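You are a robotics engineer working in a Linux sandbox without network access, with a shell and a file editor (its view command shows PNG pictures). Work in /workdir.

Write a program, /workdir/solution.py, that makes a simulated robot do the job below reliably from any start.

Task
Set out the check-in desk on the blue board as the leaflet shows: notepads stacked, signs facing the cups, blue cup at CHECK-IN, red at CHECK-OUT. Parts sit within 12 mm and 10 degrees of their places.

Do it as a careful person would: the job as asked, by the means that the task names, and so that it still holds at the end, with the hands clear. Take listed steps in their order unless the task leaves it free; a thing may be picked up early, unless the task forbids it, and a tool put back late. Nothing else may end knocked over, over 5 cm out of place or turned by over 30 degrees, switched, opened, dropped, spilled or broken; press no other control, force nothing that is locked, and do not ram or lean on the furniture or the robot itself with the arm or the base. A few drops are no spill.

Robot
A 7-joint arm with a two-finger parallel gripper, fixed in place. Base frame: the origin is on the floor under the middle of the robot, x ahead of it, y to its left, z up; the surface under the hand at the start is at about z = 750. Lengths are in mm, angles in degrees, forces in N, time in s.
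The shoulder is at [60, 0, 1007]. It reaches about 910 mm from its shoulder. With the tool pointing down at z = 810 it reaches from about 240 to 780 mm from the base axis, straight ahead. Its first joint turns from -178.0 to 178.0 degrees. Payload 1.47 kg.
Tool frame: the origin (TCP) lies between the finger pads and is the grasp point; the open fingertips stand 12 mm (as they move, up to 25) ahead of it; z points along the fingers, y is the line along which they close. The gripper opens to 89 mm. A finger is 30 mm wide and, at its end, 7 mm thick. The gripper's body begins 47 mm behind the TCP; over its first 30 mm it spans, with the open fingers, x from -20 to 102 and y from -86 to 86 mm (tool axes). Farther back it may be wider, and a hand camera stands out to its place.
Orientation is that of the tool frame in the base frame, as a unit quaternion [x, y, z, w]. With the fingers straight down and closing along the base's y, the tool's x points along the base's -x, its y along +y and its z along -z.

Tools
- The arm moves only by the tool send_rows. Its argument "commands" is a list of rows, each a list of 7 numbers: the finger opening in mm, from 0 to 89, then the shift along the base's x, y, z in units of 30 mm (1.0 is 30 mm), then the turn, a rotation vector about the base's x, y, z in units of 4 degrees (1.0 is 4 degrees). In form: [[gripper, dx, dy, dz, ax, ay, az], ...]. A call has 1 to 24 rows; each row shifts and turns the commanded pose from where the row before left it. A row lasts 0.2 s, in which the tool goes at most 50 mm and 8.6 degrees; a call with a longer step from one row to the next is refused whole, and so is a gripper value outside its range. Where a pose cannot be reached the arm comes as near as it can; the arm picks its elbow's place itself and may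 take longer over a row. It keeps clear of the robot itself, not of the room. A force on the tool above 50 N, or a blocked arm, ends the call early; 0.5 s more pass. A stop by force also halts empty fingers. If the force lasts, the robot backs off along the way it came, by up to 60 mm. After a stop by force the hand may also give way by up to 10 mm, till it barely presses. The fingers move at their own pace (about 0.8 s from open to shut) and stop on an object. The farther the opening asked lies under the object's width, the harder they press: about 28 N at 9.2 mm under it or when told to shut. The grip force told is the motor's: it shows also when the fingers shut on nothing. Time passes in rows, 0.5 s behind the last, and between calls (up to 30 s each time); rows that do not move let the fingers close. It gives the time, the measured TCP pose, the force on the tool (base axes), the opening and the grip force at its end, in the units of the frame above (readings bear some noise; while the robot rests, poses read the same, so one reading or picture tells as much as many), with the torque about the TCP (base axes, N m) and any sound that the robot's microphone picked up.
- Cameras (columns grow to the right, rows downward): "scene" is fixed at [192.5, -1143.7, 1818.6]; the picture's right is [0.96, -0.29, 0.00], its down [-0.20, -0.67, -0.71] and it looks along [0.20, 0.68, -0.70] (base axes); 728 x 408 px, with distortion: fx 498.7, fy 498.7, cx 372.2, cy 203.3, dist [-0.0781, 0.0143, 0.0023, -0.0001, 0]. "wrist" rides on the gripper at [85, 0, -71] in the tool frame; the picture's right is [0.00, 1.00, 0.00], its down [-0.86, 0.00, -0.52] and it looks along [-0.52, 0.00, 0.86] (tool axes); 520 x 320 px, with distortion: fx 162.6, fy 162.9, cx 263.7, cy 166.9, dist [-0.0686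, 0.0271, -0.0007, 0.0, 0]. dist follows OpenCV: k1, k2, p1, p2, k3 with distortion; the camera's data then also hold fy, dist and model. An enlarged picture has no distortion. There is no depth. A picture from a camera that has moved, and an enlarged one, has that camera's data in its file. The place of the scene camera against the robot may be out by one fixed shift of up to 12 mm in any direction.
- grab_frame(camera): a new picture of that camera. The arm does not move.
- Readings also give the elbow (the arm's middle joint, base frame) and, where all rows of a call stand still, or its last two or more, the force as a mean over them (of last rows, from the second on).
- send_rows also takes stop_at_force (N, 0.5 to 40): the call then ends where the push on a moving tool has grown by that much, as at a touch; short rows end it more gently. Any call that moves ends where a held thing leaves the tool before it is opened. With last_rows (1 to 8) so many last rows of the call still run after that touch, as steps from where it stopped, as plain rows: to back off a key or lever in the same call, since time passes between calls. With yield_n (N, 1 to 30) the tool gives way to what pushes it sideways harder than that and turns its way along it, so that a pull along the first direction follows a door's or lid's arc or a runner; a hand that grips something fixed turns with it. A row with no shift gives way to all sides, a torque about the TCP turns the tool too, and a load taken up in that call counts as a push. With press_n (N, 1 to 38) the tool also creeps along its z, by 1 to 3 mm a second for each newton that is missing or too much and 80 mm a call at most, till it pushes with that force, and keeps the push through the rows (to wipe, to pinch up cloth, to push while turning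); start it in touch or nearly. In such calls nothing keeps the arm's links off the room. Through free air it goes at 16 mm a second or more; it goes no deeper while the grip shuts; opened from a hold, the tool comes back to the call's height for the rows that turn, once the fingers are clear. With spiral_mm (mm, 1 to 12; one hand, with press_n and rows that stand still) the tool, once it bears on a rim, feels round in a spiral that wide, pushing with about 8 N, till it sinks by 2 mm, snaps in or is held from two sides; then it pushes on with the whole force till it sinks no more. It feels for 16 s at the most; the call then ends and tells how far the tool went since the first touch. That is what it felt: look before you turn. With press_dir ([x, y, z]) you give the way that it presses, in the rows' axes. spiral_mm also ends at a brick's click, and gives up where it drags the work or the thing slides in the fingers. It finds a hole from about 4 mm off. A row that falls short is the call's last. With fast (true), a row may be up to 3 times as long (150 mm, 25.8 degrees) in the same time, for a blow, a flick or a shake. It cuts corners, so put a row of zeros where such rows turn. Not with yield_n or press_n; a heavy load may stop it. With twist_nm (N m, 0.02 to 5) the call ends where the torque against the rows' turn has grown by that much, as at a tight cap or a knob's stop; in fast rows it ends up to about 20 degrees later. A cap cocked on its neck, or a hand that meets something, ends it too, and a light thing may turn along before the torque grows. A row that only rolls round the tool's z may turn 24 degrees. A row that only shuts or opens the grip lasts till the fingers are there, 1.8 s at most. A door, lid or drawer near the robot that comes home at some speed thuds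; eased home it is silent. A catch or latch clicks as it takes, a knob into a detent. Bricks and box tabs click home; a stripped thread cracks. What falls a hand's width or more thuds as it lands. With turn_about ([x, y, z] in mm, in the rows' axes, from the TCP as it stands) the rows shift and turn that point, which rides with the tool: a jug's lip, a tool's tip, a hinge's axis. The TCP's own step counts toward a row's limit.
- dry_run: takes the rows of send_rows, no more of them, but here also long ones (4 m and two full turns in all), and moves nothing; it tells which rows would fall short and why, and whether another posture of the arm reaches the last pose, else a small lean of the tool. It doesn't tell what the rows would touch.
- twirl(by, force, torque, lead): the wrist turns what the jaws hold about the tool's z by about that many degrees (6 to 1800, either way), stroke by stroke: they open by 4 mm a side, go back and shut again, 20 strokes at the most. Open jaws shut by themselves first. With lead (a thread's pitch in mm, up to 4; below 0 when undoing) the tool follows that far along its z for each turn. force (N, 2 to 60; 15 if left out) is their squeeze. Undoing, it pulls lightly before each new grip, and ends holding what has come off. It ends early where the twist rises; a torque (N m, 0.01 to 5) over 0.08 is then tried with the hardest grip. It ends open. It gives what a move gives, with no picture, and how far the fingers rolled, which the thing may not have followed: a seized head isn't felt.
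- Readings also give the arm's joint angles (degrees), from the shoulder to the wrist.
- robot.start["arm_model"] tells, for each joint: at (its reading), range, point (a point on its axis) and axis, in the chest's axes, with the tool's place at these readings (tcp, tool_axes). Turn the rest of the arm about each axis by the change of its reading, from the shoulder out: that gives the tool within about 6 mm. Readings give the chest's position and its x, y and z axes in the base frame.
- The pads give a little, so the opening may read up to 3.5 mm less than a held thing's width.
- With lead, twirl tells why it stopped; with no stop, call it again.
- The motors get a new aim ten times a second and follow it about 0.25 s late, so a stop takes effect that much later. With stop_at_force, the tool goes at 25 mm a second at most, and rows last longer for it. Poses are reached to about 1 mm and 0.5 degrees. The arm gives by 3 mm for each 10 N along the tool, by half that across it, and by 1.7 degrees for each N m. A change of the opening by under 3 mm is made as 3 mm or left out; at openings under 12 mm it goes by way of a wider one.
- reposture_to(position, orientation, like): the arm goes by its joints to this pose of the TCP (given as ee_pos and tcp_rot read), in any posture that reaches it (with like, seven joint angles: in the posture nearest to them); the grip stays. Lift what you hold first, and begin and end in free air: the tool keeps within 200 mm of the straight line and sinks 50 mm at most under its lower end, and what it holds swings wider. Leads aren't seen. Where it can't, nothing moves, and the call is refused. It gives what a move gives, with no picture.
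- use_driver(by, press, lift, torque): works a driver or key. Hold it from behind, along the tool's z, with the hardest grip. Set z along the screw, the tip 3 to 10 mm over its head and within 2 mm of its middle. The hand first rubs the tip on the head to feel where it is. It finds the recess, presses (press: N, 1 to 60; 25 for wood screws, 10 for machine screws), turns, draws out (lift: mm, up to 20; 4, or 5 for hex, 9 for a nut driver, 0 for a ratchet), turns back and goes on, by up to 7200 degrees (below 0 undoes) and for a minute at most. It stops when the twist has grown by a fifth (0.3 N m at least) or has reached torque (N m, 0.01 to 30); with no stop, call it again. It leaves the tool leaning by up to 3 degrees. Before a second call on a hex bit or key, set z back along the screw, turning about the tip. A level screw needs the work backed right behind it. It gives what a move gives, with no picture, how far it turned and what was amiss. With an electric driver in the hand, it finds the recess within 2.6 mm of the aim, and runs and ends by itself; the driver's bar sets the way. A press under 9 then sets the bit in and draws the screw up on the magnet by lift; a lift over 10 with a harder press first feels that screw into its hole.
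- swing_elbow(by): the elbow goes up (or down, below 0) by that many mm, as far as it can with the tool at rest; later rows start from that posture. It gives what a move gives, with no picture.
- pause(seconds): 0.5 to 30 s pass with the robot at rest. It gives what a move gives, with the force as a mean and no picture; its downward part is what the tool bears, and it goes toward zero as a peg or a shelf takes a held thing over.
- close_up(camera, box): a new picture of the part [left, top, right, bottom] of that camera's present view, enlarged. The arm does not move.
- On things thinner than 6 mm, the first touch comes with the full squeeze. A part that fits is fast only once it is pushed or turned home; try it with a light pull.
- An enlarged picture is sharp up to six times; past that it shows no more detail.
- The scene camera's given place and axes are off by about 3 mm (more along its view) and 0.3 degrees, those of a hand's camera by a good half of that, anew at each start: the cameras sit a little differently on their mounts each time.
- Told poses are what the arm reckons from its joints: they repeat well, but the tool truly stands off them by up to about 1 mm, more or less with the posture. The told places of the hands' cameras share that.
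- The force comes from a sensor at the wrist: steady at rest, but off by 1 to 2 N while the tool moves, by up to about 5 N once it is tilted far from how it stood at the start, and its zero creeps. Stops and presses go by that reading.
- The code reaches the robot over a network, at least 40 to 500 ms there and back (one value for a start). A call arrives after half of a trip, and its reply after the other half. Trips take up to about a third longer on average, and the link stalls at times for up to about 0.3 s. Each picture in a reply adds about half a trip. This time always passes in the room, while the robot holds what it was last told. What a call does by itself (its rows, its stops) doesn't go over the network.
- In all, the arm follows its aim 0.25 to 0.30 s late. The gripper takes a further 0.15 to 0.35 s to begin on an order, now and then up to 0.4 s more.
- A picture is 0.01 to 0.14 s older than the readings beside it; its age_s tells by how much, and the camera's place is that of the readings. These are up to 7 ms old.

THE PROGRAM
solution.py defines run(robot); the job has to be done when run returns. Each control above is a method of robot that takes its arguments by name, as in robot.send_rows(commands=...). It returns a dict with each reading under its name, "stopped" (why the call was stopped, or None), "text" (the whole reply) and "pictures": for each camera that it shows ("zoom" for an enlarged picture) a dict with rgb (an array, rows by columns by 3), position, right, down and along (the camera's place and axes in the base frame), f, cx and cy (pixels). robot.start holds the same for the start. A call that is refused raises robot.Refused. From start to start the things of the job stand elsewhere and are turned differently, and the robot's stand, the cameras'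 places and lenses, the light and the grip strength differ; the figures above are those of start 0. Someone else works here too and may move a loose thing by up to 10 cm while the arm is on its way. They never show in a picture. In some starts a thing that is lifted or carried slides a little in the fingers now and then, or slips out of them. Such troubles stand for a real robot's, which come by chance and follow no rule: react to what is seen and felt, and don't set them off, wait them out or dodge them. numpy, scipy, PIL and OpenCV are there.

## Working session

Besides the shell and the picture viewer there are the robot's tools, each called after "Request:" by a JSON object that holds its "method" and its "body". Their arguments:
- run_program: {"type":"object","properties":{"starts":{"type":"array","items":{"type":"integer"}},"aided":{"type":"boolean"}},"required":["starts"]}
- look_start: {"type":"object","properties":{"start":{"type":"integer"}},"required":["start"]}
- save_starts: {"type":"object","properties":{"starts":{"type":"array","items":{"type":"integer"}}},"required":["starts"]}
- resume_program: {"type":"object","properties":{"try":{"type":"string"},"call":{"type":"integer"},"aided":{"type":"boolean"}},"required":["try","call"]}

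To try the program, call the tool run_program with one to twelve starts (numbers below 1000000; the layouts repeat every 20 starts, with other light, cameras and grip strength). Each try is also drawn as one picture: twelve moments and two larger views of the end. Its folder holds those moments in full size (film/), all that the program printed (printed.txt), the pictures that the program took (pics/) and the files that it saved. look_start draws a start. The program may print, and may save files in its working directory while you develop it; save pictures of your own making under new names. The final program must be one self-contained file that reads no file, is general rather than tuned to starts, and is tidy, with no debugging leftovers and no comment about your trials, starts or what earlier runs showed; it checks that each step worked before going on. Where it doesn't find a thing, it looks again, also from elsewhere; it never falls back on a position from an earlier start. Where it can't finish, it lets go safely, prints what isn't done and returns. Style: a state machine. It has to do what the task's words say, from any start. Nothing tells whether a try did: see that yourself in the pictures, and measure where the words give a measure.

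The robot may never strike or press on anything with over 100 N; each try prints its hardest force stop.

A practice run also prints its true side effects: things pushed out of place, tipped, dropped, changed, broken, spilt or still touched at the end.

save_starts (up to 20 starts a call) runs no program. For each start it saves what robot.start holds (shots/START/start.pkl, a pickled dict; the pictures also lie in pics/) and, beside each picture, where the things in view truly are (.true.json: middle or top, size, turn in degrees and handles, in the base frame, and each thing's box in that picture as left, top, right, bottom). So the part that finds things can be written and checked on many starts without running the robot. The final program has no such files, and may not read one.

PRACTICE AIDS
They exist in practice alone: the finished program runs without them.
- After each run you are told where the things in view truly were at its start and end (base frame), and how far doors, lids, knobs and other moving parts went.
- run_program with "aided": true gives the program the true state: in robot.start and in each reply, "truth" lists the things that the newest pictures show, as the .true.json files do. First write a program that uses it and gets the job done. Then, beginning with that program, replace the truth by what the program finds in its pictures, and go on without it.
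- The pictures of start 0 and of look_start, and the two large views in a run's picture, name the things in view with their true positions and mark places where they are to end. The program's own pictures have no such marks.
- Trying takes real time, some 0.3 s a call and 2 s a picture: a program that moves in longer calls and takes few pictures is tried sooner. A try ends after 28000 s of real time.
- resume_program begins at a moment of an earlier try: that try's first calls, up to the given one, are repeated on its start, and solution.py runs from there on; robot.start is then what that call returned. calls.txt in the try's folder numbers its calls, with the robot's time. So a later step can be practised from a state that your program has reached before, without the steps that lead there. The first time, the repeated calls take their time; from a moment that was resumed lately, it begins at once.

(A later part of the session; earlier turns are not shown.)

Request:
{"method": "run_program", "body": {"starts": [239,240,241,242,243,244,245,246,247,248,249,250]}}

```text
start 239: the program ran to its end; ended at 706 s after 399 calls; force stops 0; side effects: none; picture: runs/050_start239/film.png
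truly, at the start (base frame, mm): mesh pen pot middle [527.0, -370.0, 800.0], turned -90.0 degrees; whiteboard eraser middle [527.0, 373.0, 769.0], turned 11.0 degrees; yellow notepad middle [331.0, 400.0, 792.0], turned -90.0 degrees; yellow notepad middle [362.0, -441.0, 792.0], turned -85.0 degrees; hand gel middle [741.0, -179.0, 802.0], turned -115.0 degrees; check-in sign middle [702.0, -337.0, 770.0], turned 175.0 degrees; check-out sign middle [736.0, 342.0, 770.0], turned 2.0 degrees; cup holder middle [728.0, 71.0, 765.0], turned -98.0 degrees; blue paper cup middle [732.0, 219.0, 790.0], turned -104.0 degrees; cup holder middle [707.0, -60.0, 765.0], turned -61.0 degrees; red paper cup middle [732.0, 219.0, 798.0], turned -104.0 degrees; right notepad cover middle [362.0, -442.0, 795.0], turned to -0.0 degrees (shut 0.0, open 182.0); desk board middle [445.0, 0.0, 773.0], turned -90.0 degrees; notepad rest middle [362.0, -441.0, 770.0], turned -85.0 degrees; check-in sign face middle [704.0, -319.0, 793.0], turned to -0.9 degrees (shut -55.0, open 60.0); sign rest middle [702.0, -337.0, 760.0], turned -5.0 degrees
truly, at the end (base frame, mm): mesh pen pot middle [558.0, 198.0, 806.0], turned -29.0 degrees; whiteboard eraser middle [561.0, -201.0, 775.0], turned -1.0 degrees; yellow notepad middle [543.0, -1.0, 782.0], turned -90.0 degrees; yellow notepad middle [543.0, -1.0, 788.0], turned -90.0 degrees; hand gel middle [305.0, 0.0, 808.0], turned -161.0 degrees; check-in sign middle [395.0, 150.0, 756.0], turned -90.0 degrees; check-out sign middle [394.0, -151.0, 756.0], turned -90.0 degrees; cup holder middle [304.0, 150.0, 771.0], turned -103.0 degrees; blue paper cup middle [304.0, 151.0, 800.0], turned -32.0 degrees; cup holder middle [304.0,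 -150.0, 771.0], turned -87.0 degrees; red paper cup middle [303.0, -150.0, 800.0], turned -95.0 degrees; check-in sign face middle [377.0, 150.0, 779.0], turned to -0.7 degrees (shut -55.0, open 60.0); desk board middle [445.0, 0.0, 773.0], turned -90.0 degrees; right notepad cover middle [543.0, -2.0, 791.0], turned to -0.0 degrees (shut 0.0, open 182.0); check-out sign face middle [376.0, -150.0, 779.0], turned to -1.1 degrees (shut -55.0, open 60.0); notepad rest middle [331.0, 400.0, 770.0], turned -90.0 degrees
truly, parts that move: right notepad cover turns from 0 (shut) to 182 (open) degrees: -0 at the start, -0 to -0 on the way, -0 at the end; check-in sign face turns from -55 (shut) to 60 (open) degrees: -0.9 at the start, -1.9 to 5 on the way, -0.7 at the end; left notepad cover turns from 0 (shut) to 182 (open) degrees: -0 at the start, -0 to -0 on the way, -0 at the end; check-out sign face turns from -55 (shut) to 60 (open) degrees: -0.9 at the start, -2.4 to 5 on the way, -1.1 at the end
The desk is set out.

start 240: the program ran to its end; ended at 890 s after 459 calls; force stops 0; side effects: none; picture: runs/050_start240/film.png
truly, at the start (base frame, mm): mesh pen pot middle [509.0, -446.0, 800.0], turned -98.0 degrees; whiteboard eraser middle [535.0, 257.0, 769.0], turned -2.0 degrees; yellow notepad middle [321.0, 317.0, 792.0], turned -95.0 degrees; yellow notepad middle [335.0, -530.0, 792.0], turned -93.0 degrees; hand gel middle [714.0, -262.0, 802.0], turned -98.0 degrees; check-in sign middle [737.0, -454.0, 770.0], turned -163.0 degrees; check-out sign middle [729.0, 240.0, 770.0], turned -4.0 degrees; cup holder middle [708.0, -15.0, 765.0], turned -86.0 degrees; blue paper cup middle [706.0, 123.0, 790.0], turned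 -89.0 degrees; cup holder middle [692.0, -160.0, 765.0], turned -92.0 degrees; red paper cup middle [706.0, 123.0, 798.0], turned -89.0 degrees; desk board middle [445.0, -100.0, 773.0], turned -90.0 degrees; left notepad cover middle [321.0, 316.0, 795.0], turned to -0.0 degrees (shut 0.0, open 182.0); check-out sign face middle [728.0, 222.0, 793.0], turned to -0.9 degrees (shut -55.0, open 60.0); sign rest middle [729.0, 240.0, 760.0], turned 175.0 degrees
truly, at the end (base frame, mm): mesh pen pot middle [561.0, 99.0, 806.0], turned -42.0 degrees; whiteboard eraser middle [560.0, -300.0, 775.0], turned 0.0 degrees; yellow notepad middle [542.0, -101.0, 788.0], turned -90.0 degrees; yellow notepad middle [542.0, -102.0, 782.0], turned -90.0 degrees; hand gel middle [304.0, -100.0, 808.0], turned -158.0 degrees; check-in sign middle [396.0, 50.0, 756.0], turned -89.0 degrees; check-out sign middle [395.0, -250.0, 756.0], turned -90.0 degrees; cup holder middle [302.0, 51.0, 771.0], turned -59.0 degrees; blue paper cup middle [301.0, 52.0, 800.0], turned -87.0 degrees; cup holder middle [305.0, -251.0, 771.0], turned -124.0 degrees; red paper cup middle [305.0, -250.0, 800.0], turned -144.0 degrees; check-in sign face middle [378.0, 50.0, 779.0], turned to -0.9 degrees (shut -55.0, open 60.0); notepad rest middle [321.0, 317.0, 770.0], turned -95.0 degrees; desk board middle [445.0, -100.0, 773.0], turned -90.0 degrees; left notepad cover middle [542.0, -102.0, 791.0], turned to -0.0 degrees (shut 0.0, open 182.0); right notepad cover middle [542.0, -103.0, 785.0], turned to -0.0 degrees (shut 0.0, open 182.0)
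truly, parts that move: left notepad cover turns from 0 (shut) to 182 (open) degrees: -0 at the start, -0 to -0 on the way, -0 at the end; check-out sign face turns from -55 (shut) to 60 (open) degrees: -0.9 at the start, -2.8 to 5.2 on the way, -1.1 at the end; right notepad cover turns from 0 (shut) to 182 (open) degrees: -0 at the start, -0 to -0 on the way, -0 at the end; check-in sign face turns from -55 (shut) to 60 (open) degrees: -0.9 at the start, -2.4 to 5.3 on the way, -0.9 at the end
carry: stopped in row 6: the held thing left the tool; the commanded pose is now the measured one
carry: stopped in row 24: the held thing left the tool; the commanded pose is now the measured one
The desk is set out.

start 241: the program ran to its end; ended at 610 s after 399 calls; force stops 0; side effects: none; picture: runs/050_start241/film.png
truly, at the start (base frame, mm): mesh pen pot middle [538.0, -431.0, 800.0], turned -98.0 degrees; whiteboard eraser middle [530.0, 308.0, 769.0], turned -10.0 degrees; yellow notepad middle [330.0, 396.0, 792.0], turned -87.0 degrees; yellow notepad middle [335.0, -475.0, 792.0], turned -108.0 degrees; hand gel middle [691.0, -204.0, 802.0], turned -81.0 degrees; check-in sign middle [724.0, -413.0, 770.0], turned 178.0 degrees; check-out sign middle [725.0, 311.0, 770.0], turned 6.0 degrees; cup holder middle [721.0, 44.0, 765.0], turned -74.0 degrees; blue paper cup middle [723.0, 179.0, 790.0], turned -71.0 degrees; cup holder middle [714.0, -127.0, 765.0], turned -87.0 degrees; red paper cup middle [723.0, 179.0, 798.0], turned -71.0 degrees; desk board middle [445.0, -50.0, 773.0], turned -90.0 degrees
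truly, at the end (base frame, mm): mesh pen pot middle [559.0, 151.0, 806.0], turned -39.0 degrees; whiteboard eraser middle [560.0, -251.0, 775.0], turned 0.0 degrees; yellow notepad middle [543.0, -51.0, 788.0], turned -90.0 degrees; yellow notepad middle [543.0, -52.0, 782.0], turned -90.0 degrees; hand gel middle [305.0, -50.0, 808.0], turned -74.0 degrees; check-in sign middle [396.0, 101.0, 756.0], turned -90.0 degrees; check-out sign middle [395.0, -201.0, 756.0], turned -90.0 degrees; cup holder middle [304.0, 101.0, 771.0], turned -86.0 degrees; blue paper cup middle [305.0, 100.0, 800.0], turned -125.0 degrees; cup holder middle [304.0, -200.0, 771.0], turned -114.0 degrees; red paper cup middle [303.0, -200.0, 800.0], turned 174.0 degrees; check-in sign face middle [377.0, 101.0, 779.0], turned to -0.7 degrees (shut -55.0, open 60.0); desk board middle [445.0, -50.0, 773.0], turned -90.0 degrees; left notepad cover middle [543.0, -52.0, 791.0], turned to -0.0 degrees (shut 0.0, open 182.0); right notepad cover middle [543.0, -52.0, 785.0], turned to -0.0 degrees (shut 0.0, open 182.0); notepad rest middle [330.0, 396.0, 770.0], turned -87.0 degrees
truly, parts that move: left notepad cover turns from 0 (shut) to 182 (open) degrees: -0 at the start, -0 to -0 on the way, -0 at the end; right notepad cover turns from 0 (shut) to 182 (open) degrees: -0 at the start, -0 to -0 on the way, -0 at the end; check-in sign face turns from -55 (shut) to 60 (open) degrees: -0.9 at the start, -1.9 to 5.3 on the way, -0.7 at the end; check-out sign face turns from -55 (shut) to 60 (open) degrees: -0.9 at the start, -2.9 to 5 on the way, -1.2 at the end
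The desk is set out.

start 242: the program ran to its end; ended at 610 s after 394 calls; force stops 0; side effects: none; picture: runs/050_start242/film.png
truly, at the start (base frame, mm): mesh pen pot middle [521.0, -404.0, 800.0], turned -85.0 degrees; whiteboard eraser middle [536.0, 337.0, 769.0], turned 5.0 degrees; yellow notepad middle [330.0, 390.0, 792.0], turned -88.0 degrees; yellow notepad middle [328.0, -465.0, 792.0], turned -85.0 degrees; hand gel middle [705.0, -239.0, 802.0], turned -97.0 degrees; check-in sign middle [731.0, -405.0, 770.0], turned 162.0 degrees; check-out sign middle [745.0, 287.0, 770.0], turned 11.0 degrees; cup holder middle [702.0, 11.0, 765.0], turned -79.0 degrees; blue paper cup middle [715.0, 164.0, 790.0], turned -93.0 degrees; cup holder middle [715.0, -94.0, 765.0], turned -82.0 degrees; red paper cup middle [715.0, 164.0, 798.0], turned -93.0 degrees; left notepad cover middle [330.0, 389.0, 795.0], turned to -0.0 degrees (shut 0.0, open 182.0); notepad rest middle [330.0, 390.0, 770.0], turned -88.0 degrees; check-out sign face middle [748.0, 270.0, 793.0], turned to -0.9 degrees (shut -55.0, open 60.0); sign rest middle [745.0, 287.0, 760.0], turned -170.0 degrees; desk board middle [445.0, -50.0, 773.0], turned -90.0 degrees
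truly, at the end (base frame, mm): mesh pen pot middle [560.0, 149.0, 806.0], turned -21.0 degrees; whiteboard eraser middle [561.0, -250.0, 775.0], turned 0.0 degrees; yellow notepad middle [542.0, -48.0, 788.0], turned -90.0 degrees; yellow notepad middle [543.0, -53.0, 782.0], turned -90.0 degrees; hand gel middle [304.0, -50.0, 808.0], turned -149.0 degrees; check-in sign middle [394.0, 100.0, 756.0], turned -90.0 degrees; check-out sign middle [395.0, -201.0, 756.0], turned -90.0 degrees; cup holder middle [305.0, -200.0, 771.0], turned -119.0 degrees; blue paper cup middle [304.0, 99.0, 800.0], turned -144.0 degrees; cup holder middle [305.0, 100.0, 771.0], turned -52.0 degrees; red paper cup middle [306.0, -200.0, 800.0], turned 153.0 degrees; check-in sign face middle [376.0, 100.0, 779.0], turned to -1.1 degrees (shut -55.0, open 60.0); desk board middle [445.0, -50.0, 773.0], turned -90.0 degrees; left notepad cover middle [542.0, -49.0, 791.0], turned to -0.0 degrees (shut 0.0, open 182.0); right notepad cover middle [543.0, -54.0, 785.0], turned to -0.0 degrees (shut 0.0, open 182.0); notepad rest middle [330.0, 390.0, 770.0], turned -88.0 degrees
truly, parts that move: left notepad cover turns from 0 (shut) to 182 (open) degrees: -0 at the start, -0 to -0 on the way, -0 at the end; check-out sign face turns from -55 (shut) to 60 (open) degrees: -0.9 at the start, -2.3 to 5 on the way, -1.2 at the end; right notepad cover turns from 0 (shut) to 182 (open) degrees: -0 at the start, -0 to -0 on the way, -0 at the end; check-in sign face turns from -55 (shut) to 60 (open) degrees: -0.9 at the start, -12 to 5.2 on the way, -1.1 at the end
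The desk is set out.

start 243: the program ran to its end; ended at 680 s after 401 calls; force stops 0; side effects: none; picture: runs/050_start243/film.png
truly, at the start (base frame, mm): mesh pen pot middle [509.0, -385.0, 800.0], turned -88.0 degrees; whiteboard eraser middle [521.0, 324.0, 769.0], turned -7.0 degrees; yellow notepad middle [336.0, 363.0, 792.0], turned -85.0 degrees; yellow notepad middle [324.0, -467.0, 792.0], turned -97.0 degrees; hand gel middle [727.0, -230.0, 802.0], turned -75.0 degrees; check-in sign middle [696.0, -404.0, 770.0], turned 162.0 degrees; check-out sign middle [733.0, 300.0, 770.0], turned -5.0 degrees; cup holder middle [699.0, 29.0, 765.0], turned -83.0 degrees; blue paper cup middle [712.0, 171.0, 790.0], turned -68.0 degrees; cup holder middle [710.0, -125.0, 765.0], turned -103.0 degrees; red paper cup middle [712.0, 171.0, 798.0], turned -68.0 degrees; desk board middle [445.0, -50.0, 773.0], turned -90.0 degrees
truly, at the end (base frame, mm): mesh pen pot middle [560.0, 149.0, 806.0], turned -31.0 degrees; whiteboard eraser middle [560.0, -250.0, 775.0], turned 0.0 degrees; yellow notepad middle [543.0, -50.0, 788.0], turned -90.0 degrees; yellow notepad middle [543.0, -50.0, 782.0], turned -90.0 degrees; hand gel middle [304.0, -51.0, 808.0], turned -8.0 degrees; check-in sign middle [395.0, 101.0, 756.0], turned -90.0 degrees; check-out sign middle [395.0, -199.0, 756.0], turned -90.0 degrees; cup holder middle [305.0, 100.0, 771.0], turned -63.0 degrees; blue paper cup middle [305.0, 100.0, 800.0], turned -58.0 degrees; cup holder middle [305.0, -199.0, 771.0], turned -131.0 degrees; red paper cup middle [304.0, -199.0, 800.0], turned -118.0 degrees; check-in sign face middle [377.0, 101.0, 779.0], turned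 to -1.0 degrees (shut -55.0, open 60.0); desk board middle [445.0, -50.0, 773.0], turned -90.0 degrees; notepad rest middle [336.0, 363.0, 770.0], turned -85.0 degrees; left notepad cover middle [543.0, -51.0, 791.0], turned to -0.0 degrees (shut 0.0, open 182.0); check-out sign face middle [377.0, -199.0, 779.0], turned to -1.1 degrees (shut -55.0, open 60.0)
truly, parts that move: left notepad cover turns from 0 (shut) to 182 (open) degrees: -0 at the start, -0 to -0 on the way, -0 at the end; right notepad cover turns from 0 (shut) to 182 (open) degrees: -0 at the start, -0 to -0 on the way, -0 at the end; check-in sign face turns from -55 (shut) to 60 (open) degrees: -0.9 at the start, -2.5 to 5.2 on the way, -1 at the end; check-out sign face turns from -55 (shut) to 60 (open) degrees: -0.9 at the start, -17.7 to 5.2 on the way, -1.1 at the end
The desk is set out.

start 244: the program ran to its end; ended at 777 s after 425 calls; force stops 0; side effects: none; picture: runs/050_start244/film.png
truly, at the start (base frame, mm): mesh pen pot middle [500.0, -442.0, 800.0], turned -91.0 degrees; whiteboard eraser middle [533.0, 281.0, 769.0], turned -9.0 degrees; yellow notepad middle [321.0, 322.0, 792.0], turned -80.0 degrees; yellow notepad middle [334.0, -516.0, 792.0], turned -85.0 degrees; hand gel middle [710.0, -273.0, 802.0], turned -77.0 degrees; check-in sign middle [710.0, -464.0, 770.0], turned -165.0 degrees; check-out sign middle [743.0, 235.0, 770.0], turned -2.0 degrees; cup holder middle [715.0, -4.0, 765.0], turned -126.0 degrees; blue paper cup middle [719.0, 101.0, 790.0], turned -81.0 degrees; cup holder middle [743.0, -175.0, 765.0], turned -99.0 degrees; red paper cup middle [719.0, 101.0, 798.0], turned -81.0 degrees; right notepad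 cover middle [334.0, -517.0, 795.0], turned to -0.0 degrees (shut 0.0, open 182.0); desk board middle [445.0, -100.0, 773.0], turned -90.0 degrees
truly, at the end (base frame, mm): mesh pen pot middle [560.0, 101.0, 806.0], turned -34.0 degrees; whiteboard eraser middle [561.0, -300.0, 775.0], turned 0.0 degrees; yellow notepad middle [543.0, -98.0, 788.0], turned -90.0 degrees; yellow notepad middle [543.0, -103.0, 782.0], turned -90.0 degrees; hand gel middle [305.0, -99.0, 808.0], turned -136.0 degrees; check-in sign middle [395.0, 50.0, 756.0], turned -90.0 degrees; check-out sign middle [396.0, -251.0, 756.0], turned -90.0 degrees; cup holder middle [305.0, 50.0, 771.0], turned -119.0 degrees; blue paper cup middle [304.0, 50.0, 800.0], turned -79.0 degrees; cup holder middle [305.0, -250.0, 771.0], turned -130.0 degrees; red paper cup middle [304.0, -249.0, 800.0], turned -137.0 degrees; check-in sign face middle [377.0, 50.0, 779.0], turned to -1.0 degrees (shut -55.0, open 60.0); notepad rest middle [321.0, 322.0, 770.0], turned -80.0 degrees; desk board middle [445.0, -100.0, 773.0], turned -90.0 degrees; left notepad cover middle [543.0, -99.0, 791.0], turned to -0.0 degrees (shut 0.0, open 182.0); right notepad cover middle [543.0, -103.0, 785.0], turned to -0.0 degrees (shut 0.0, open 182.0)
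truly, parts that move: right notepad cover turns from 0 (shut) to 182 (open) degrees: -0 at the start, -0 to -0 on the way, -0 at the end; left notepad cover turns from 0 (shut) to 182 (open) degrees: -0 at the start, -0 to -0 on the way, -0 at the end; check-out sign face turns from -55 (shut) to 60 (open) degrees: -0.9 at the start, -2.5 to 5.1 on the way, -1.1 at the end; check-in sign face turns from -55 (shut) to 60 (open) degrees: -0.9 at the start, -2.8 to 5.3 on the way, -1 at the end
approach: the CHECK-IN holder has moved
The desk is set out.

start 245: the program ran to its end; ended at 732 s after 401 calls; force stops 0; side effects: none; picture: runs/050_start245/film.png
truly, at the start (base frame, mm): mesh pen pot middle [528.0, -432.0, 800.0], turned -90.0 degrees; whiteboard eraser middle [517.0, 266.0, 769.0], turned 28.0 degrees; yellow notepad middle [336.0, 346.0, 792.0], turned -92.0 degrees; yellow notepad middle [343.0, -504.0, 792.0], turned -96.0 degrees; hand gel middle [714.0, -275.0, 802.0], turned -108.0 degrees; check-in sign middle [710.0, -453.0, 770.0], turned 161.0 degrees; check-out sign middle [742.0, 240.0, 770.0], turned -5.0 degrees; cup holder middle [703.0, -52.0, 765.0], turned -83.0 degrees; blue paper cup middle [737.0, 113.0, 790.0], turned -78.0 degrees; cup holder middle [734.0, -156.0, 765.0], turned -69.0 degrees; red paper cup middle [737.0, 113.0, 798.0], turned -78.0 degrees; desk board middle [445.0, -100.0, 773.0], turned -90.0 degrees; right notepad cover middle [343.0, -505.0, 795.0], turned to -0.0 degrees (shut 0.0, open 182.0); notepad rest middle [343.0, -504.0, 770.0], turned -96.0 degrees
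truly, at the end (base frame, mm): mesh pen pot middle [561.0, 100.0, 806.0], turned -35.0 degrees; whiteboard eraser middle [560.0, -300.0, 775.0], turned 0.0 degrees; yellow notepad middle [542.0, -101.0, 788.0], turned -90.0 degrees; yellow notepad middle [542.0, -98.0, 782.0], turned -90.0 degrees; hand gel middle [305.0, -98.0, 808.0], turned -137.0 degrees; check-in sign middle [395.0, 52.0, 756.0], turned -90.0 degrees; check-out sign middle [395.0, -249.0, 756.0], turned -91.0 degrees; cup holder middle [305.0, 51.0, 771.0], turned -67.0 degrees; blue paper cup middle [305.0, 52.0, 800.0], turned -135.0 degrees; cup holder middle [305.0, -250.0, 771.0], turned -102.0 degrees; red paper cup middle [304.0, -250.0, 800.0], turned 169.0 degrees; check-in sign face middle [377.0, 52.0, 779.0], turned to -0.9 degrees (shut -55.0, open 60.0); notepad rest middle [336.0, 346.0, 770.0], turned -92.0 degrees; desk board middle [445.0, -100.0, 773.0], turned -90.0 degrees; left notepad cover middle [542.0, -102.0, 791.0], turned to -0.0 degrees (shut 0.0, open 182.0); right notepad cover middle [542.0, -99.0, 785.0], turned to -0.0 degrees (shut 0.0, open 182.0)
truly, parts that move: right notepad cover turns from 0 (shut) to 182 (open) degrees: -0 at the start, -0 to -0 on the way, -0 at the end; left notepad cover turns from 0 (shut) to 182 (open) degrees: -0 at the start, -0 to -0 on the way, -0 at the end; check-out sign face turns from -55 (shut) to 60 (open) degrees: -0.9 at the start, -2.2 to 5.1 on the way, -1 at the end; check-in sign face turns from -55 (shut) to 60 (open) degrees: -0.9 at the start, -2.4 to 5.1 on the way, -0.9 at the end
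The desk is set out.

start 246: the program ran to its end; ended at 632 s after 397 calls; force stops 0; side effects: none; picture: runs/050_start246/film.png
truly, at the start (base frame, mm): mesh pen pot middle [536.0, -436.0, 800.0], turned -93.0 degrees; whiteboard eraser middle [517.0, 251.0, 769.0], turned 26.0 degrees; yellow notepad middle [325.0, 293.0, 792.0], turned -90.0 degrees; yellow notepad middle [326.0, -509.0, 792.0], turned -80.0 degrees; hand gel middle [703.0, -293.0, 802.0], turned -95.0 degrees; check-in sign middle [732.0, -449.0, 770.0], turned 172.0 degrees; check-out sign middle [727.0, 244.0, 770.0], turned 1.0 degrees; cup holder middle [715.0, -7.0, 765.0], turned -55.0 degrees; blue paper cup middle [705.0, 112.0, 790.0], turned -90.0 degrees; cup holder middle [731.0, -145.0, 765.0], turned -88.0 degrees; red paper cup middle [705.0, 112.0, 798.0], turned -90.0 degrees; left notepad cover middle [325.0, 292.0, 795.0], turned to -0.0 degrees (shut 0.0, open 182.0)
truly, at the end (base frame, mm): mesh pen pot middle [559.0, 102.0, 806.0], turned -40.0 degrees; whiteboard eraser middle [560.0, -301.0, 775.0], turned 0.0 degrees; yellow notepad middle [542.0, -101.0, 788.0], turned -90.0 degrees; yellow notepad middle [542.0, -103.0, 782.0], turned -90.0 degrees; hand gel middle [304.0, -99.0, 808.0], turned -152.0 degrees; check-in sign middle [394.0, 50.0, 756.0], turned -90.0 degrees; check-out sign middle [394.0, -250.0, 756.0], turned -90.0 degrees; cup holder middle [306.0, 50.0, 771.0], turned -43.0 degrees; blue paper cup middle [306.0, 50.0, 800.0], turned -86.0 degrees; cup holder middle [304.0, -249.0, 771.0], turned -122.0 degrees; red paper cup middle [304.0, -248.0, 800.0], turned -142.0 degrees; check-in sign face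 middle [376.0, 50.0, 779.0], turned to -1.2 degrees (shut -55.0, open 60.0); notepad rest middle [325.0, 293.0, 770.0], turned -90.0 degrees; desk board middle [445.0, -100.0, 773.0], turned -90.0 degrees; left notepad cover middle [542.0, -102.0, 791.0], turned to -0.0 degrees (shut 0.0, open 182.0); right notepad cover middle [542.0, -103.0, 785.0], turned to -0.0 degrees (shut 0.0, open 182.0)
truly, parts that move: left notepad cover turns from 0 (shut) to 182 (open) degrees: -0 at the start, -0 to -0 on the way, -0 at the end; right notepad cover turns from 0 (shut) to 182 (open) degrees: -0 at the start, -0 to -0 on the way, -0 at the end; check-out sign face turns from -55 (shut) to 60 (open) degrees: -0.9 at the start, -2.5 to 5.4 on the way, -1.2 at the end; check-in sign face turns from -55 (shut) to 60 (open) degrees: -0.9 at the start, -2.7 to 5.3 on the way, -1.2 at the end
The desk is set out.

start 247: the program ran to its end; ended at 689 s after 433 calls; force stops 0; side effects: none; picture: runs/050_start247/film.png
truly, at the start (base frame, mm): mesh pen pot middle [525.0, -460.0, 800.0], turned -90.0 degrees; whiteboard eraser middle [522.0, 280.0, 769.0], turned -9.0 degrees; yellow notepad middle [338.0, 297.0, 792.0], turned -90.0 degrees; yellow notepad middle [337.0, -525.0, 792.0], turned -113.0 degrees; hand gel middle [740.0, -256.0, 802.0], turned -109.0 degrees; check-in sign middle [703.0, -451.0, 770.0], turned -169.0 degrees; check-out sign middle [731.0, 262.0, 770.0], turned 5.0 degrees; cup holder middle [737.0, -34.0, 765.0], turned -89.0 degrees; blue paper cup middle [727.0, 90.0, 790.0], turned -88.0 degrees; cup holder middle [716.0, -154.0, 765.0], turned -92.0 degrees; red paper cup middle [727.0, 90.0, 798.0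], turned -88.0 degrees; desk board middle [445.0, -100.0, 773.0], turned -90.0 degrees
truly, at the end (base frame, mm): mesh pen pot middle [561.0, 98.0, 806.0], turned -34.0 degrees; whiteboard eraser middle [559.0, -302.0, 775.0], turned 0.0 degrees; yellow notepad middle [542.0, -102.0, 788.0], turned -90.0 degrees; yellow notepad middle [542.0, -99.0, 782.0], turned -90.0 degrees; hand gel middle [305.0, -100.0, 808.0], turned -171.0 degrees; check-in sign middle [394.0, 53.0, 756.0], turned -90.0 degrees; check-out sign middle [395.0, -250.0, 756.0], turned -91.0 degrees; cup holder middle [305.0, 50.0, 771.0], turned -75.0 degrees; blue paper cup middle [306.0, 50.0, 800.0], turned -82.0 degrees; cup holder middle [304.0, -252.0, 771.0], turned -124.0 degrees; red paper cup middle [303.0, -251.0, 800.0], turned -140.0 degrees; check-in sign face middle [376.0, 53.0, 779.0], turned to -1.1 degrees (shut -55.0, open 60.0); notepad rest middle [338.0, 297.0, 770.0], turned -90.0 degrees; desk board middle [445.0, -100.0, 773.0], turned -90.0 degrees; left notepad cover middle [542.0, -102.0, 791.0], turned to -0.0 degrees (shut 0.0, open 182.0); right notepad cover middle [542.0, -100.0, 785.0], turned to -0.0 degrees (shut 0.0, open 182.0)
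truly, parts that move: left notepad cover turns from 0 (shut) to 182 (open) degrees: -0 at the start, -0 to -0 on the way, -0 at the end; right notepad cover turns from 0 (shut) to 182 (open) degrees: -0 at the start, -0 to -0 on the way, -0 at the end; check-out sign face turns from -55 (shut) to 60 (open) degrees: -0.9 at the start, -2.5 to 5 on the way, -1.2 at the end; check-in sign face turns from -55 (shut) to 60 (open) degrees: -0.9 at the start, -2.5 to 5.3 on the way, -1.1 at the end
take: the pen pot has moved
The desk is set out.

start 248: the program ran to its end; ended at 735 s after 445 calls; force stops 0; side effects: none; picture: runs/050_start248/film.png
truly, at the start (base frame, mm): mesh pen pot middle [523.0, -462.0, 800.0], turned -85.0 degrees; whiteboard eraser middle [514.0, 264.0, 769.0], turned 21.0 degrees; yellow notepad middle [329.0, 347.0, 792.0], turned -93.0 degrees; yellow notepad middle [348.0, -519.0, 792.0], turned -82.0 degrees; hand gel middle [742.0, -259.0, 802.0], turned -85.0 degrees; check-in sign middle [697.0, -458.0, 770.0], turned -168.0 degrees; check-out sign middle [737.0, 235.0, 770.0], turned 9.0 degrees; cup holder middle [731.0, -58.0, 765.0], turned -91.0 degrees; blue paper cup middle [724.0, 75.0, 790.0], turned -95.0 degrees; cup holder middle [722.0, -179.0, 765.0], turned -107.0 degrees; red paper cup middle [724.0, 75.0, 798.0], turned -95.0 degrees; desk board middle [445.0, -100.0, 773.0], turned -90.0 degrees; right notepad cover middle [348.0, -520.0, 795.0], turned to -0.0 degrees (shut 0.0, open 182.0); check-in sign face middle [694.0, -440.0, 793.0], turned to -0.9 degrees (shut -55.0, open 60.0); sign rest middle [697.0, -458.0, 760.0], turned 12.0 degrees
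truly, at the end (base frame, mm): mesh pen pot middle [559.0, 102.0, 806.0], turned -28.0 degrees; whiteboard eraser middle [563.0, -299.0, 775.0], turned -1.0 degrees; yellow notepad middle [542.0, -98.0, 788.0], turned -90.0 degrees; yellow notepad middle [542.0, -97.0, 782.0], turned -90.0 degrees; hand gel middle [304.0, -99.0, 808.0], turned -148.0 degrees; check-in sign middle [395.0, 50.0, 756.0], turned -89.0 degrees; check-out sign middle [397.0, -249.0, 756.0], turned -90.0 degrees; cup holder middle [304.0, 50.0, 771.0], turned -75.0 degrees; blue paper cup middle [305.0, 50.0, 800.0], turned -92.0 degrees; cup holder middle [304.0, -250.0, 771.0], turned -108.0 degrees; red paper cup middle [304.0, -249.0, 800.0], turned -151.0 degrees; check-in sign face middle [377.0, 50.0, 779.0], turned to -1.0 degrees (shut -55.0, open 60.0); notepad rest middle [329.0, 347.0, 770.0], turned -93.0 degrees; desk board middle [445.0, -100.0, 773.0], turned -90.0 degrees; left notepad cover middle [542.0, -98.0, 791.0], turned to -0.0 degrees (shut 0.0, open 182.0); check-out sign face middle [379.0, -249.0, 779.0], turned to -1.1 degrees (shut -55.0, open 60.0)
truly, parts that move: right notepad cover turns from 0 (shut) to 182 (open) degrees: -0 at the start, -0 to -0 on the way, -0 at the end; check-in sign face turns from -55 (shut) to 60 (open) degrees: -0.9 at the start, -2.8 to 5.3 on the way, -1 at the end; left notepad cover turns from 0 (shut) to 182 (open) degrees: -0 at the start, -0 to -0 on the way, -0 at the end; check-out sign face turns from -55 (shut) to 60 (open) degrees: -0.9 at the start, -2.2 to 5 on the way, -1.1 at the end
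carry: stopped in row 17: the held thing left the tool; the commanded pose is now the measured one
The desk is set out.

start 249: the program ran to its end; ended at 698 s after 397 calls; force stops 0; side effects: none; picture: runs/050_start249/film.png
truly, at the start (base frame, mm): mesh pen pot middle [535.0, -443.0, 800.0], turned -91.0 degrees; whiteboard eraser middle [531.0, 278.0, 769.0], turned -6.0 degrees; yellow notepad middle [335.0, 323.0, 792.0], turned -82.0 degrees; yellow notepad middle [324.0, -528.0, 792.0], turned -81.0 degrees; hand gel middle [700.0, -295.0, 802.0], turned -107.0 degrees; check-in sign middle [712.0, -463.0, 770.0], turned 161.0 degrees; check-out sign middle [738.0, 222.0, 770.0], turned 1.0 degrees; cup holder middle [713.0, -19.0, 765.0], turned -73.0 degrees; blue paper cup middle [714.0, 111.0, 790.0], turned -96.0 degrees; cup holder middle [717.0, -170.0, 765.0], turned -87.0 degrees; red paper cup middle [714.0, 111.0, 798.0], turned -96.0 degrees; desk board middle [445.0, -100.0, 773.0], turned -90.0 degrees; left notepad cover middle [335.0, 322.0, 795.0], turned to -0.0 degrees (shut 0.0, open 182.0); check-out sign face middle [738.0, 204.0, 793.0], turned to -0.9 degrees (shut -55.0, open 60.0)
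truly, at the end (base frame, mm): mesh pen pot middle [559.0, 99.0, 806.0], turned -36.0 degrees; whiteboard eraser middle [560.0, -301.0, 775.0], turned 0.0 degrees; yellow notepad middle [542.0, -102.0, 788.0], turned -90.0 degrees; yellow notepad middle [542.0, -103.0, 782.0], turned -90.0 degrees; hand gel middle [304.0, -99.0, 808.0], turned -164.0 degrees; check-in sign middle [395.0, 50.0, 756.0], turned -90.0 degrees; check-out sign middle [395.0, -250.0, 756.0], turned -90.0 degrees; cup holder middle [305.0, 50.0, 771.0], turned -60.0 degrees; blue paper cup middle [304.0, 51.0, 800.0], turned -94.0 degrees; cup holder middle [304.0, -250.0, 771.0], turned -118.0 degrees; red paper cup middle [303.0, -250.0, 800.0], turned -151.0 degrees; check-in sign face middle [377.0, 50.0, 779.0], turned to -1.1 degrees (shut -55.0, open 60.0); notepad rest middle [335.0, 323.0, 770.0], turned -82.0 degrees; desk board middle [445.0, -100.0, 773.0], turned -90.0 degrees; left notepad cover middle [542.0, -103.0, 791.0], turned to -0.0 degrees (shut 0.0, open 182.0); right notepad cover middle [542.0, -104.0, 785.0], turned to -0.0 degrees (shut 0.0, open 182.0)
truly, parts that move: left notepad cover turns from 0 (shut) to 182 (open) degrees: -0 at the start, -0 to -0 on the way, -0 at the end; check-out sign face turns from -55 (shut) to 60 (open) degrees: -0.9 at the start, -2.3 to 5.2 on the way, -1.1 at the end; right notepad cover turns from 0 (shut) to 182 (open) degrees: -0 at the start, -0 to -0 on the way, -0 at the end; check-in sign face turns from -55 (shut) to 60 (open) degrees: -0.9 at the start, -3 to 5.1 on the way, -1.1 at the end
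The desk is set out.

start 250: the program ran to its end; ended at 636 s after 403 calls; force stops 0; side effects: none; picture: runs/050_start250/film.png
truly, at the start (base frame, mm): mesh pen pot middle [520.0, -445.0, 800.0], turned -91.0 degrees; whiteboard eraser middle [525.0, 262.0, 769.0], turned -1.0 degrees; yellow notepad middle [327.0, 338.0, 792.0], turned -89.0 degrees; yellow notepad middle [366.0, -539.0, 792.0], turned -93.0 degrees; hand gel middle [731.0, -261.0, 802.0], turned -84.0 degrees; check-in sign middle [695.0, -456.0, 770.0], turned 159.0 degrees; check-out sign middle [720.0, 231.0, 770.0], turned 1.0 degrees; cup holder middle [723.0, -60.0, 765.0], turned -112.0 degrees; blue paper cup middle [725.0, 73.0, 790.0], turned -115.0 degrees; cup holder middle [743.0, -165.0, 765.0], turned -89.0 degrees; red paper cup middle [725.0, 73.0, 798.0], turned -115.0 degrees; desk board middle [445.0, -100.0, 773.0], turned -90.0 degrees
truly, at the end (base frame, mm): mesh pen pot middle [561.0, 101.0, 806.0], turned -36.0 degrees; whiteboard eraser middle [561.0, -301.0, 775.0], turned 0.0 degrees; yellow notepad middle [542.0, -101.0, 788.0], turned -90.0 degrees; yellow notepad middle [542.0, -101.0, 782.0], turned -90.0 degrees; hand gel middle [305.0, -101.0, 808.0], turned -24.0 degrees; check-in sign middle [396.0, 50.0, 756.0], turned -90.0 degrees; check-out sign middle [396.0, -249.0, 756.0], turned -90.0 degrees; cup holder middle [307.0, 50.0, 771.0], turned -95.0 degrees; blue paper cup middle [306.0, 51.0, 800.0], turned -111.0 degrees; cup holder middle [305.0, -250.0, 771.0], turned -91.0 degrees; red paper cup middle [305.0, -249.0, 800.0], turned -167.0 degrees; check-in sign face middle [378.0, 50.0, 779.0], turned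 to -1.1 degrees (shut -55.0, open 60.0); notepad rest middle [327.0, 338.0, 770.0], turned -89.0 degrees; desk board middle [445.0, -100.0, 773.0], turned -90.0 degrees; left notepad cover middle [542.0, -102.0, 791.0], turned to -0.0 degrees (shut 0.0, open 182.0); right notepad cover middle [542.0, -102.0, 785.0], turned to -0.0 degrees (shut 0.0, open 182.0)
truly, parts that move: left notepad cover turns from 0 (shut) to 182 (open) degrees: -0 at the start, -0 to -0 on the way, -0 at the end; right notepad cover turns from 0 (shut) to 182 (open) degrees: -0 at the start, -0 to -0 on the way, -0 at the end; check-out sign face turns from -55 (shut) to 60 (open) degrees: -0.9 at the start, -2.5 to 5.2 on the way, -1.2 at the end; check-in sign face turns from -55 (shut) to 60 (open) degrees: -0.9 at the start, -2.9 to 5.1 on the way, -1.1 at the end
The desk is set out.
```

View /workdir/runs/049_start238/film.png

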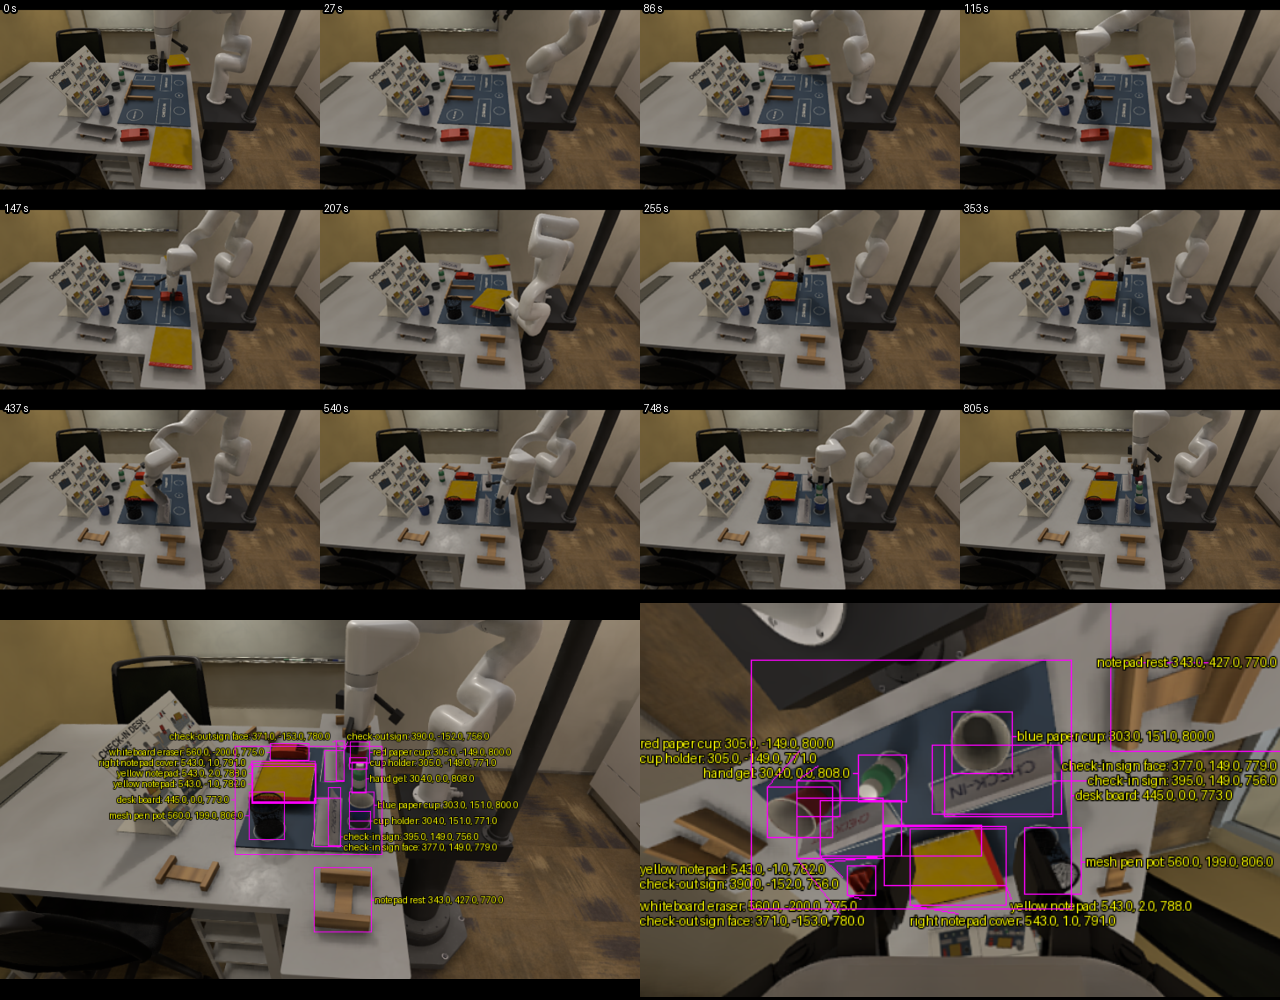

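```bash
cd /workdir && cmp solution.py old/final_1925.py && echo "solution.py is the tested build"; ls runs/050_start240; for d in runs/049_start* runs/050_start*; do echo "$d: $(grep -v 'desk is set out' $d/printed.txt | cut -c1-90 | tr '\n' '|')"; done; grep -n -i "start [0-9]\|trial\|run 0\|earlier run\|imwrite\|pickle\|np.load\|np.save" solution.py | head; sed -n 1,40p solution.py
```

```text
solution.py is the tested build
calls.txt
film
film.png
pics
printed.txt
solution.py
runs/049_start227: 
runs/049_start228: set_down: the red cup has slipped out|
runs/049_start229: carry: stopped in row 16: the held thing left the tool; the commanded pose is now the meas|
runs/049_start230: approach: the eraser has moved|
runs/049_start231: 
runs/049_start232: approach: the pen pot has moved|
runs/049_start233: 
runs/049_start234: 
runs/049_start235: 
runs/049_start236: 
runs/049_start237: 
runs/049_start238: take: stopped in row 7: the force on the tool changed by as much as was asked; the command|
runs/050_start239: 
runs/050_start240: carry: stopped in row 6: the held thing left the tool; the commanded pose is now the measu|carry: stopped in row 24: the held thing left the tool; the commanded pose is now the meas|
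runs/050_start241: 
runs/050_start242: 
runs/050_start243: 
runs/050_start244: approach: the CHECK-IN holder has moved|
runs/050_start245: 
runs/050_start246: 
runs/050_start247: take: the pen pot has moved|
runs/050_start248: carry: stopped in row 17: the held thing left the tool; the commanded pose is now the meas|
runs/050_start249: 
runs/050_start250: 
1094:        """How far each sample moves across its line for each of the trial moves."""
1130:def best_trial(traces, rates, trials, blur):
1131:    """For each trial move, the share of the lines that it lays on something in the pictures."""
1132:    total = np.zeros(len(trials))
1138:        index = ((rate / trace.pitch[:, None]).astype(np.float32) @ trials.T.astype(np.float32) + trace.HALF + 1.5)
1172:def trial_moves(reach, swing, n=6):
1178:    """The best move in all six ways, found by drawing trials ever closer round the best so far."""
1181:        trials = best + share * spread * np.vstack([np.zeros(6), random.normal(size=(500, 6))])
1182:        best = trials[best_trial(traces, rates, trials, max(share * reach / 4, 1.5)).argmax()]
1211:    trials = trial_moves(reach, swing)
"""Sets out the check-in desk on the blue board, in the order of the leaflet."""
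import itertools
from dataclasses import dataclass, replace
from enum import Enum
from functools import cache, cached_property

import cv2
import numpy as np
from scipy.spatial import ConvexHull
from scipy.spatial.transform import Rotation

# --------------------------------------------------------------------------
# Frames (4 x 4 matrices; mm and degrees)
# --------------------------------------------------------------------------


def shift(x=0.0, y=0.0, z=0.0):
    T = np.eye(4)
    T[:3, 3] = x, y, z
    return T


def turn(axis, angle):
    T = np.eye(4)
    T[:3, :3] = Rotation.from_euler(axis, angle, degrees=True).as_matrix()
    return T


def flat(x, y, z, yaw):
    return shift(x, y, z) @ turn("z", yaw)


def apply(T, points):
    return np.asarray(points, float) @ T[:3, :3].T + T[:3, 3]


def inverse(T):
    return np.linalg.inv(T)
```

View /workdir/runs/050_start240/film.png

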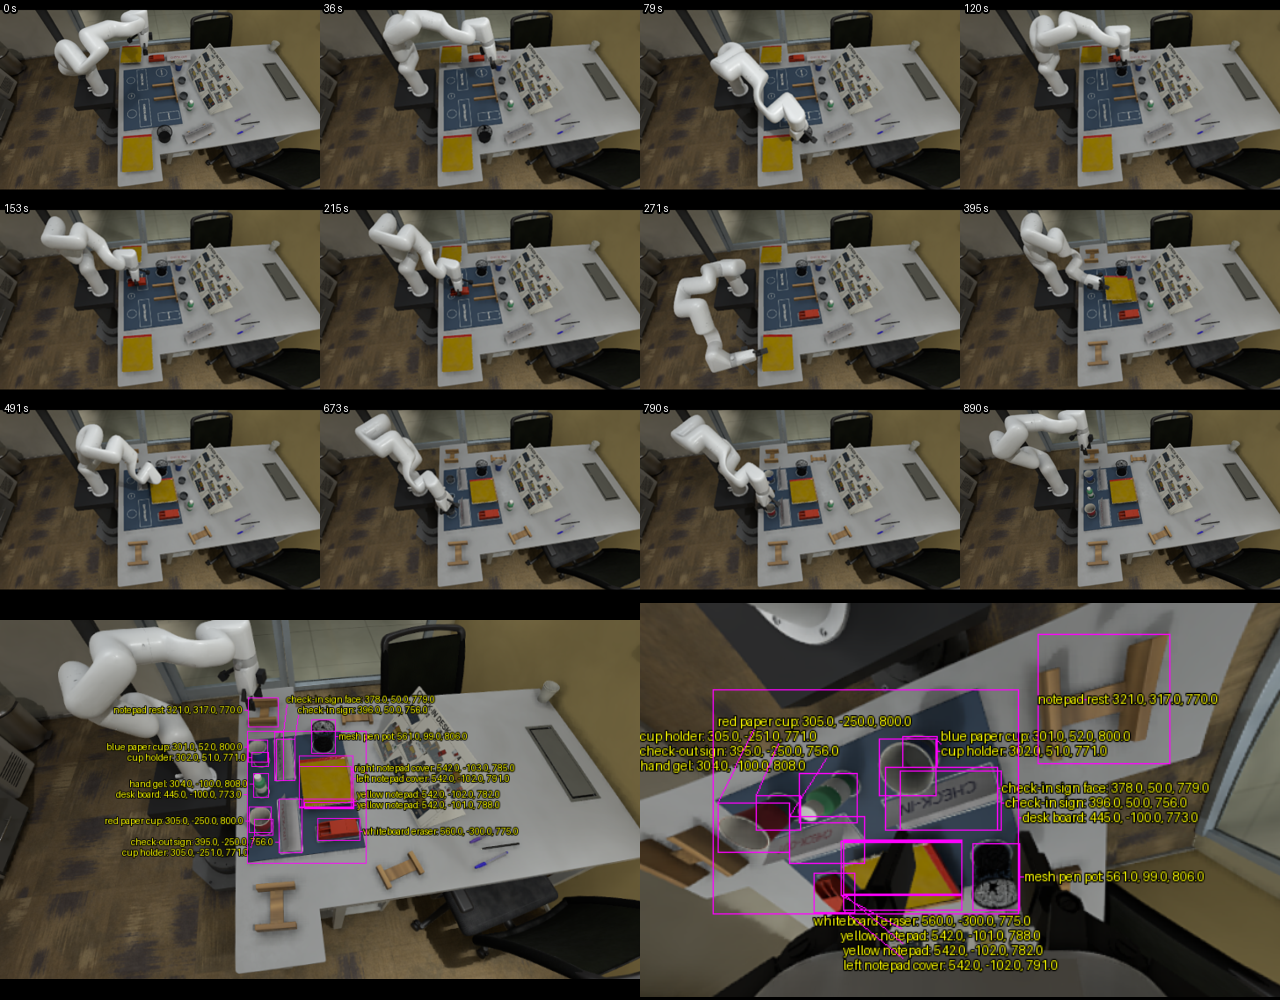

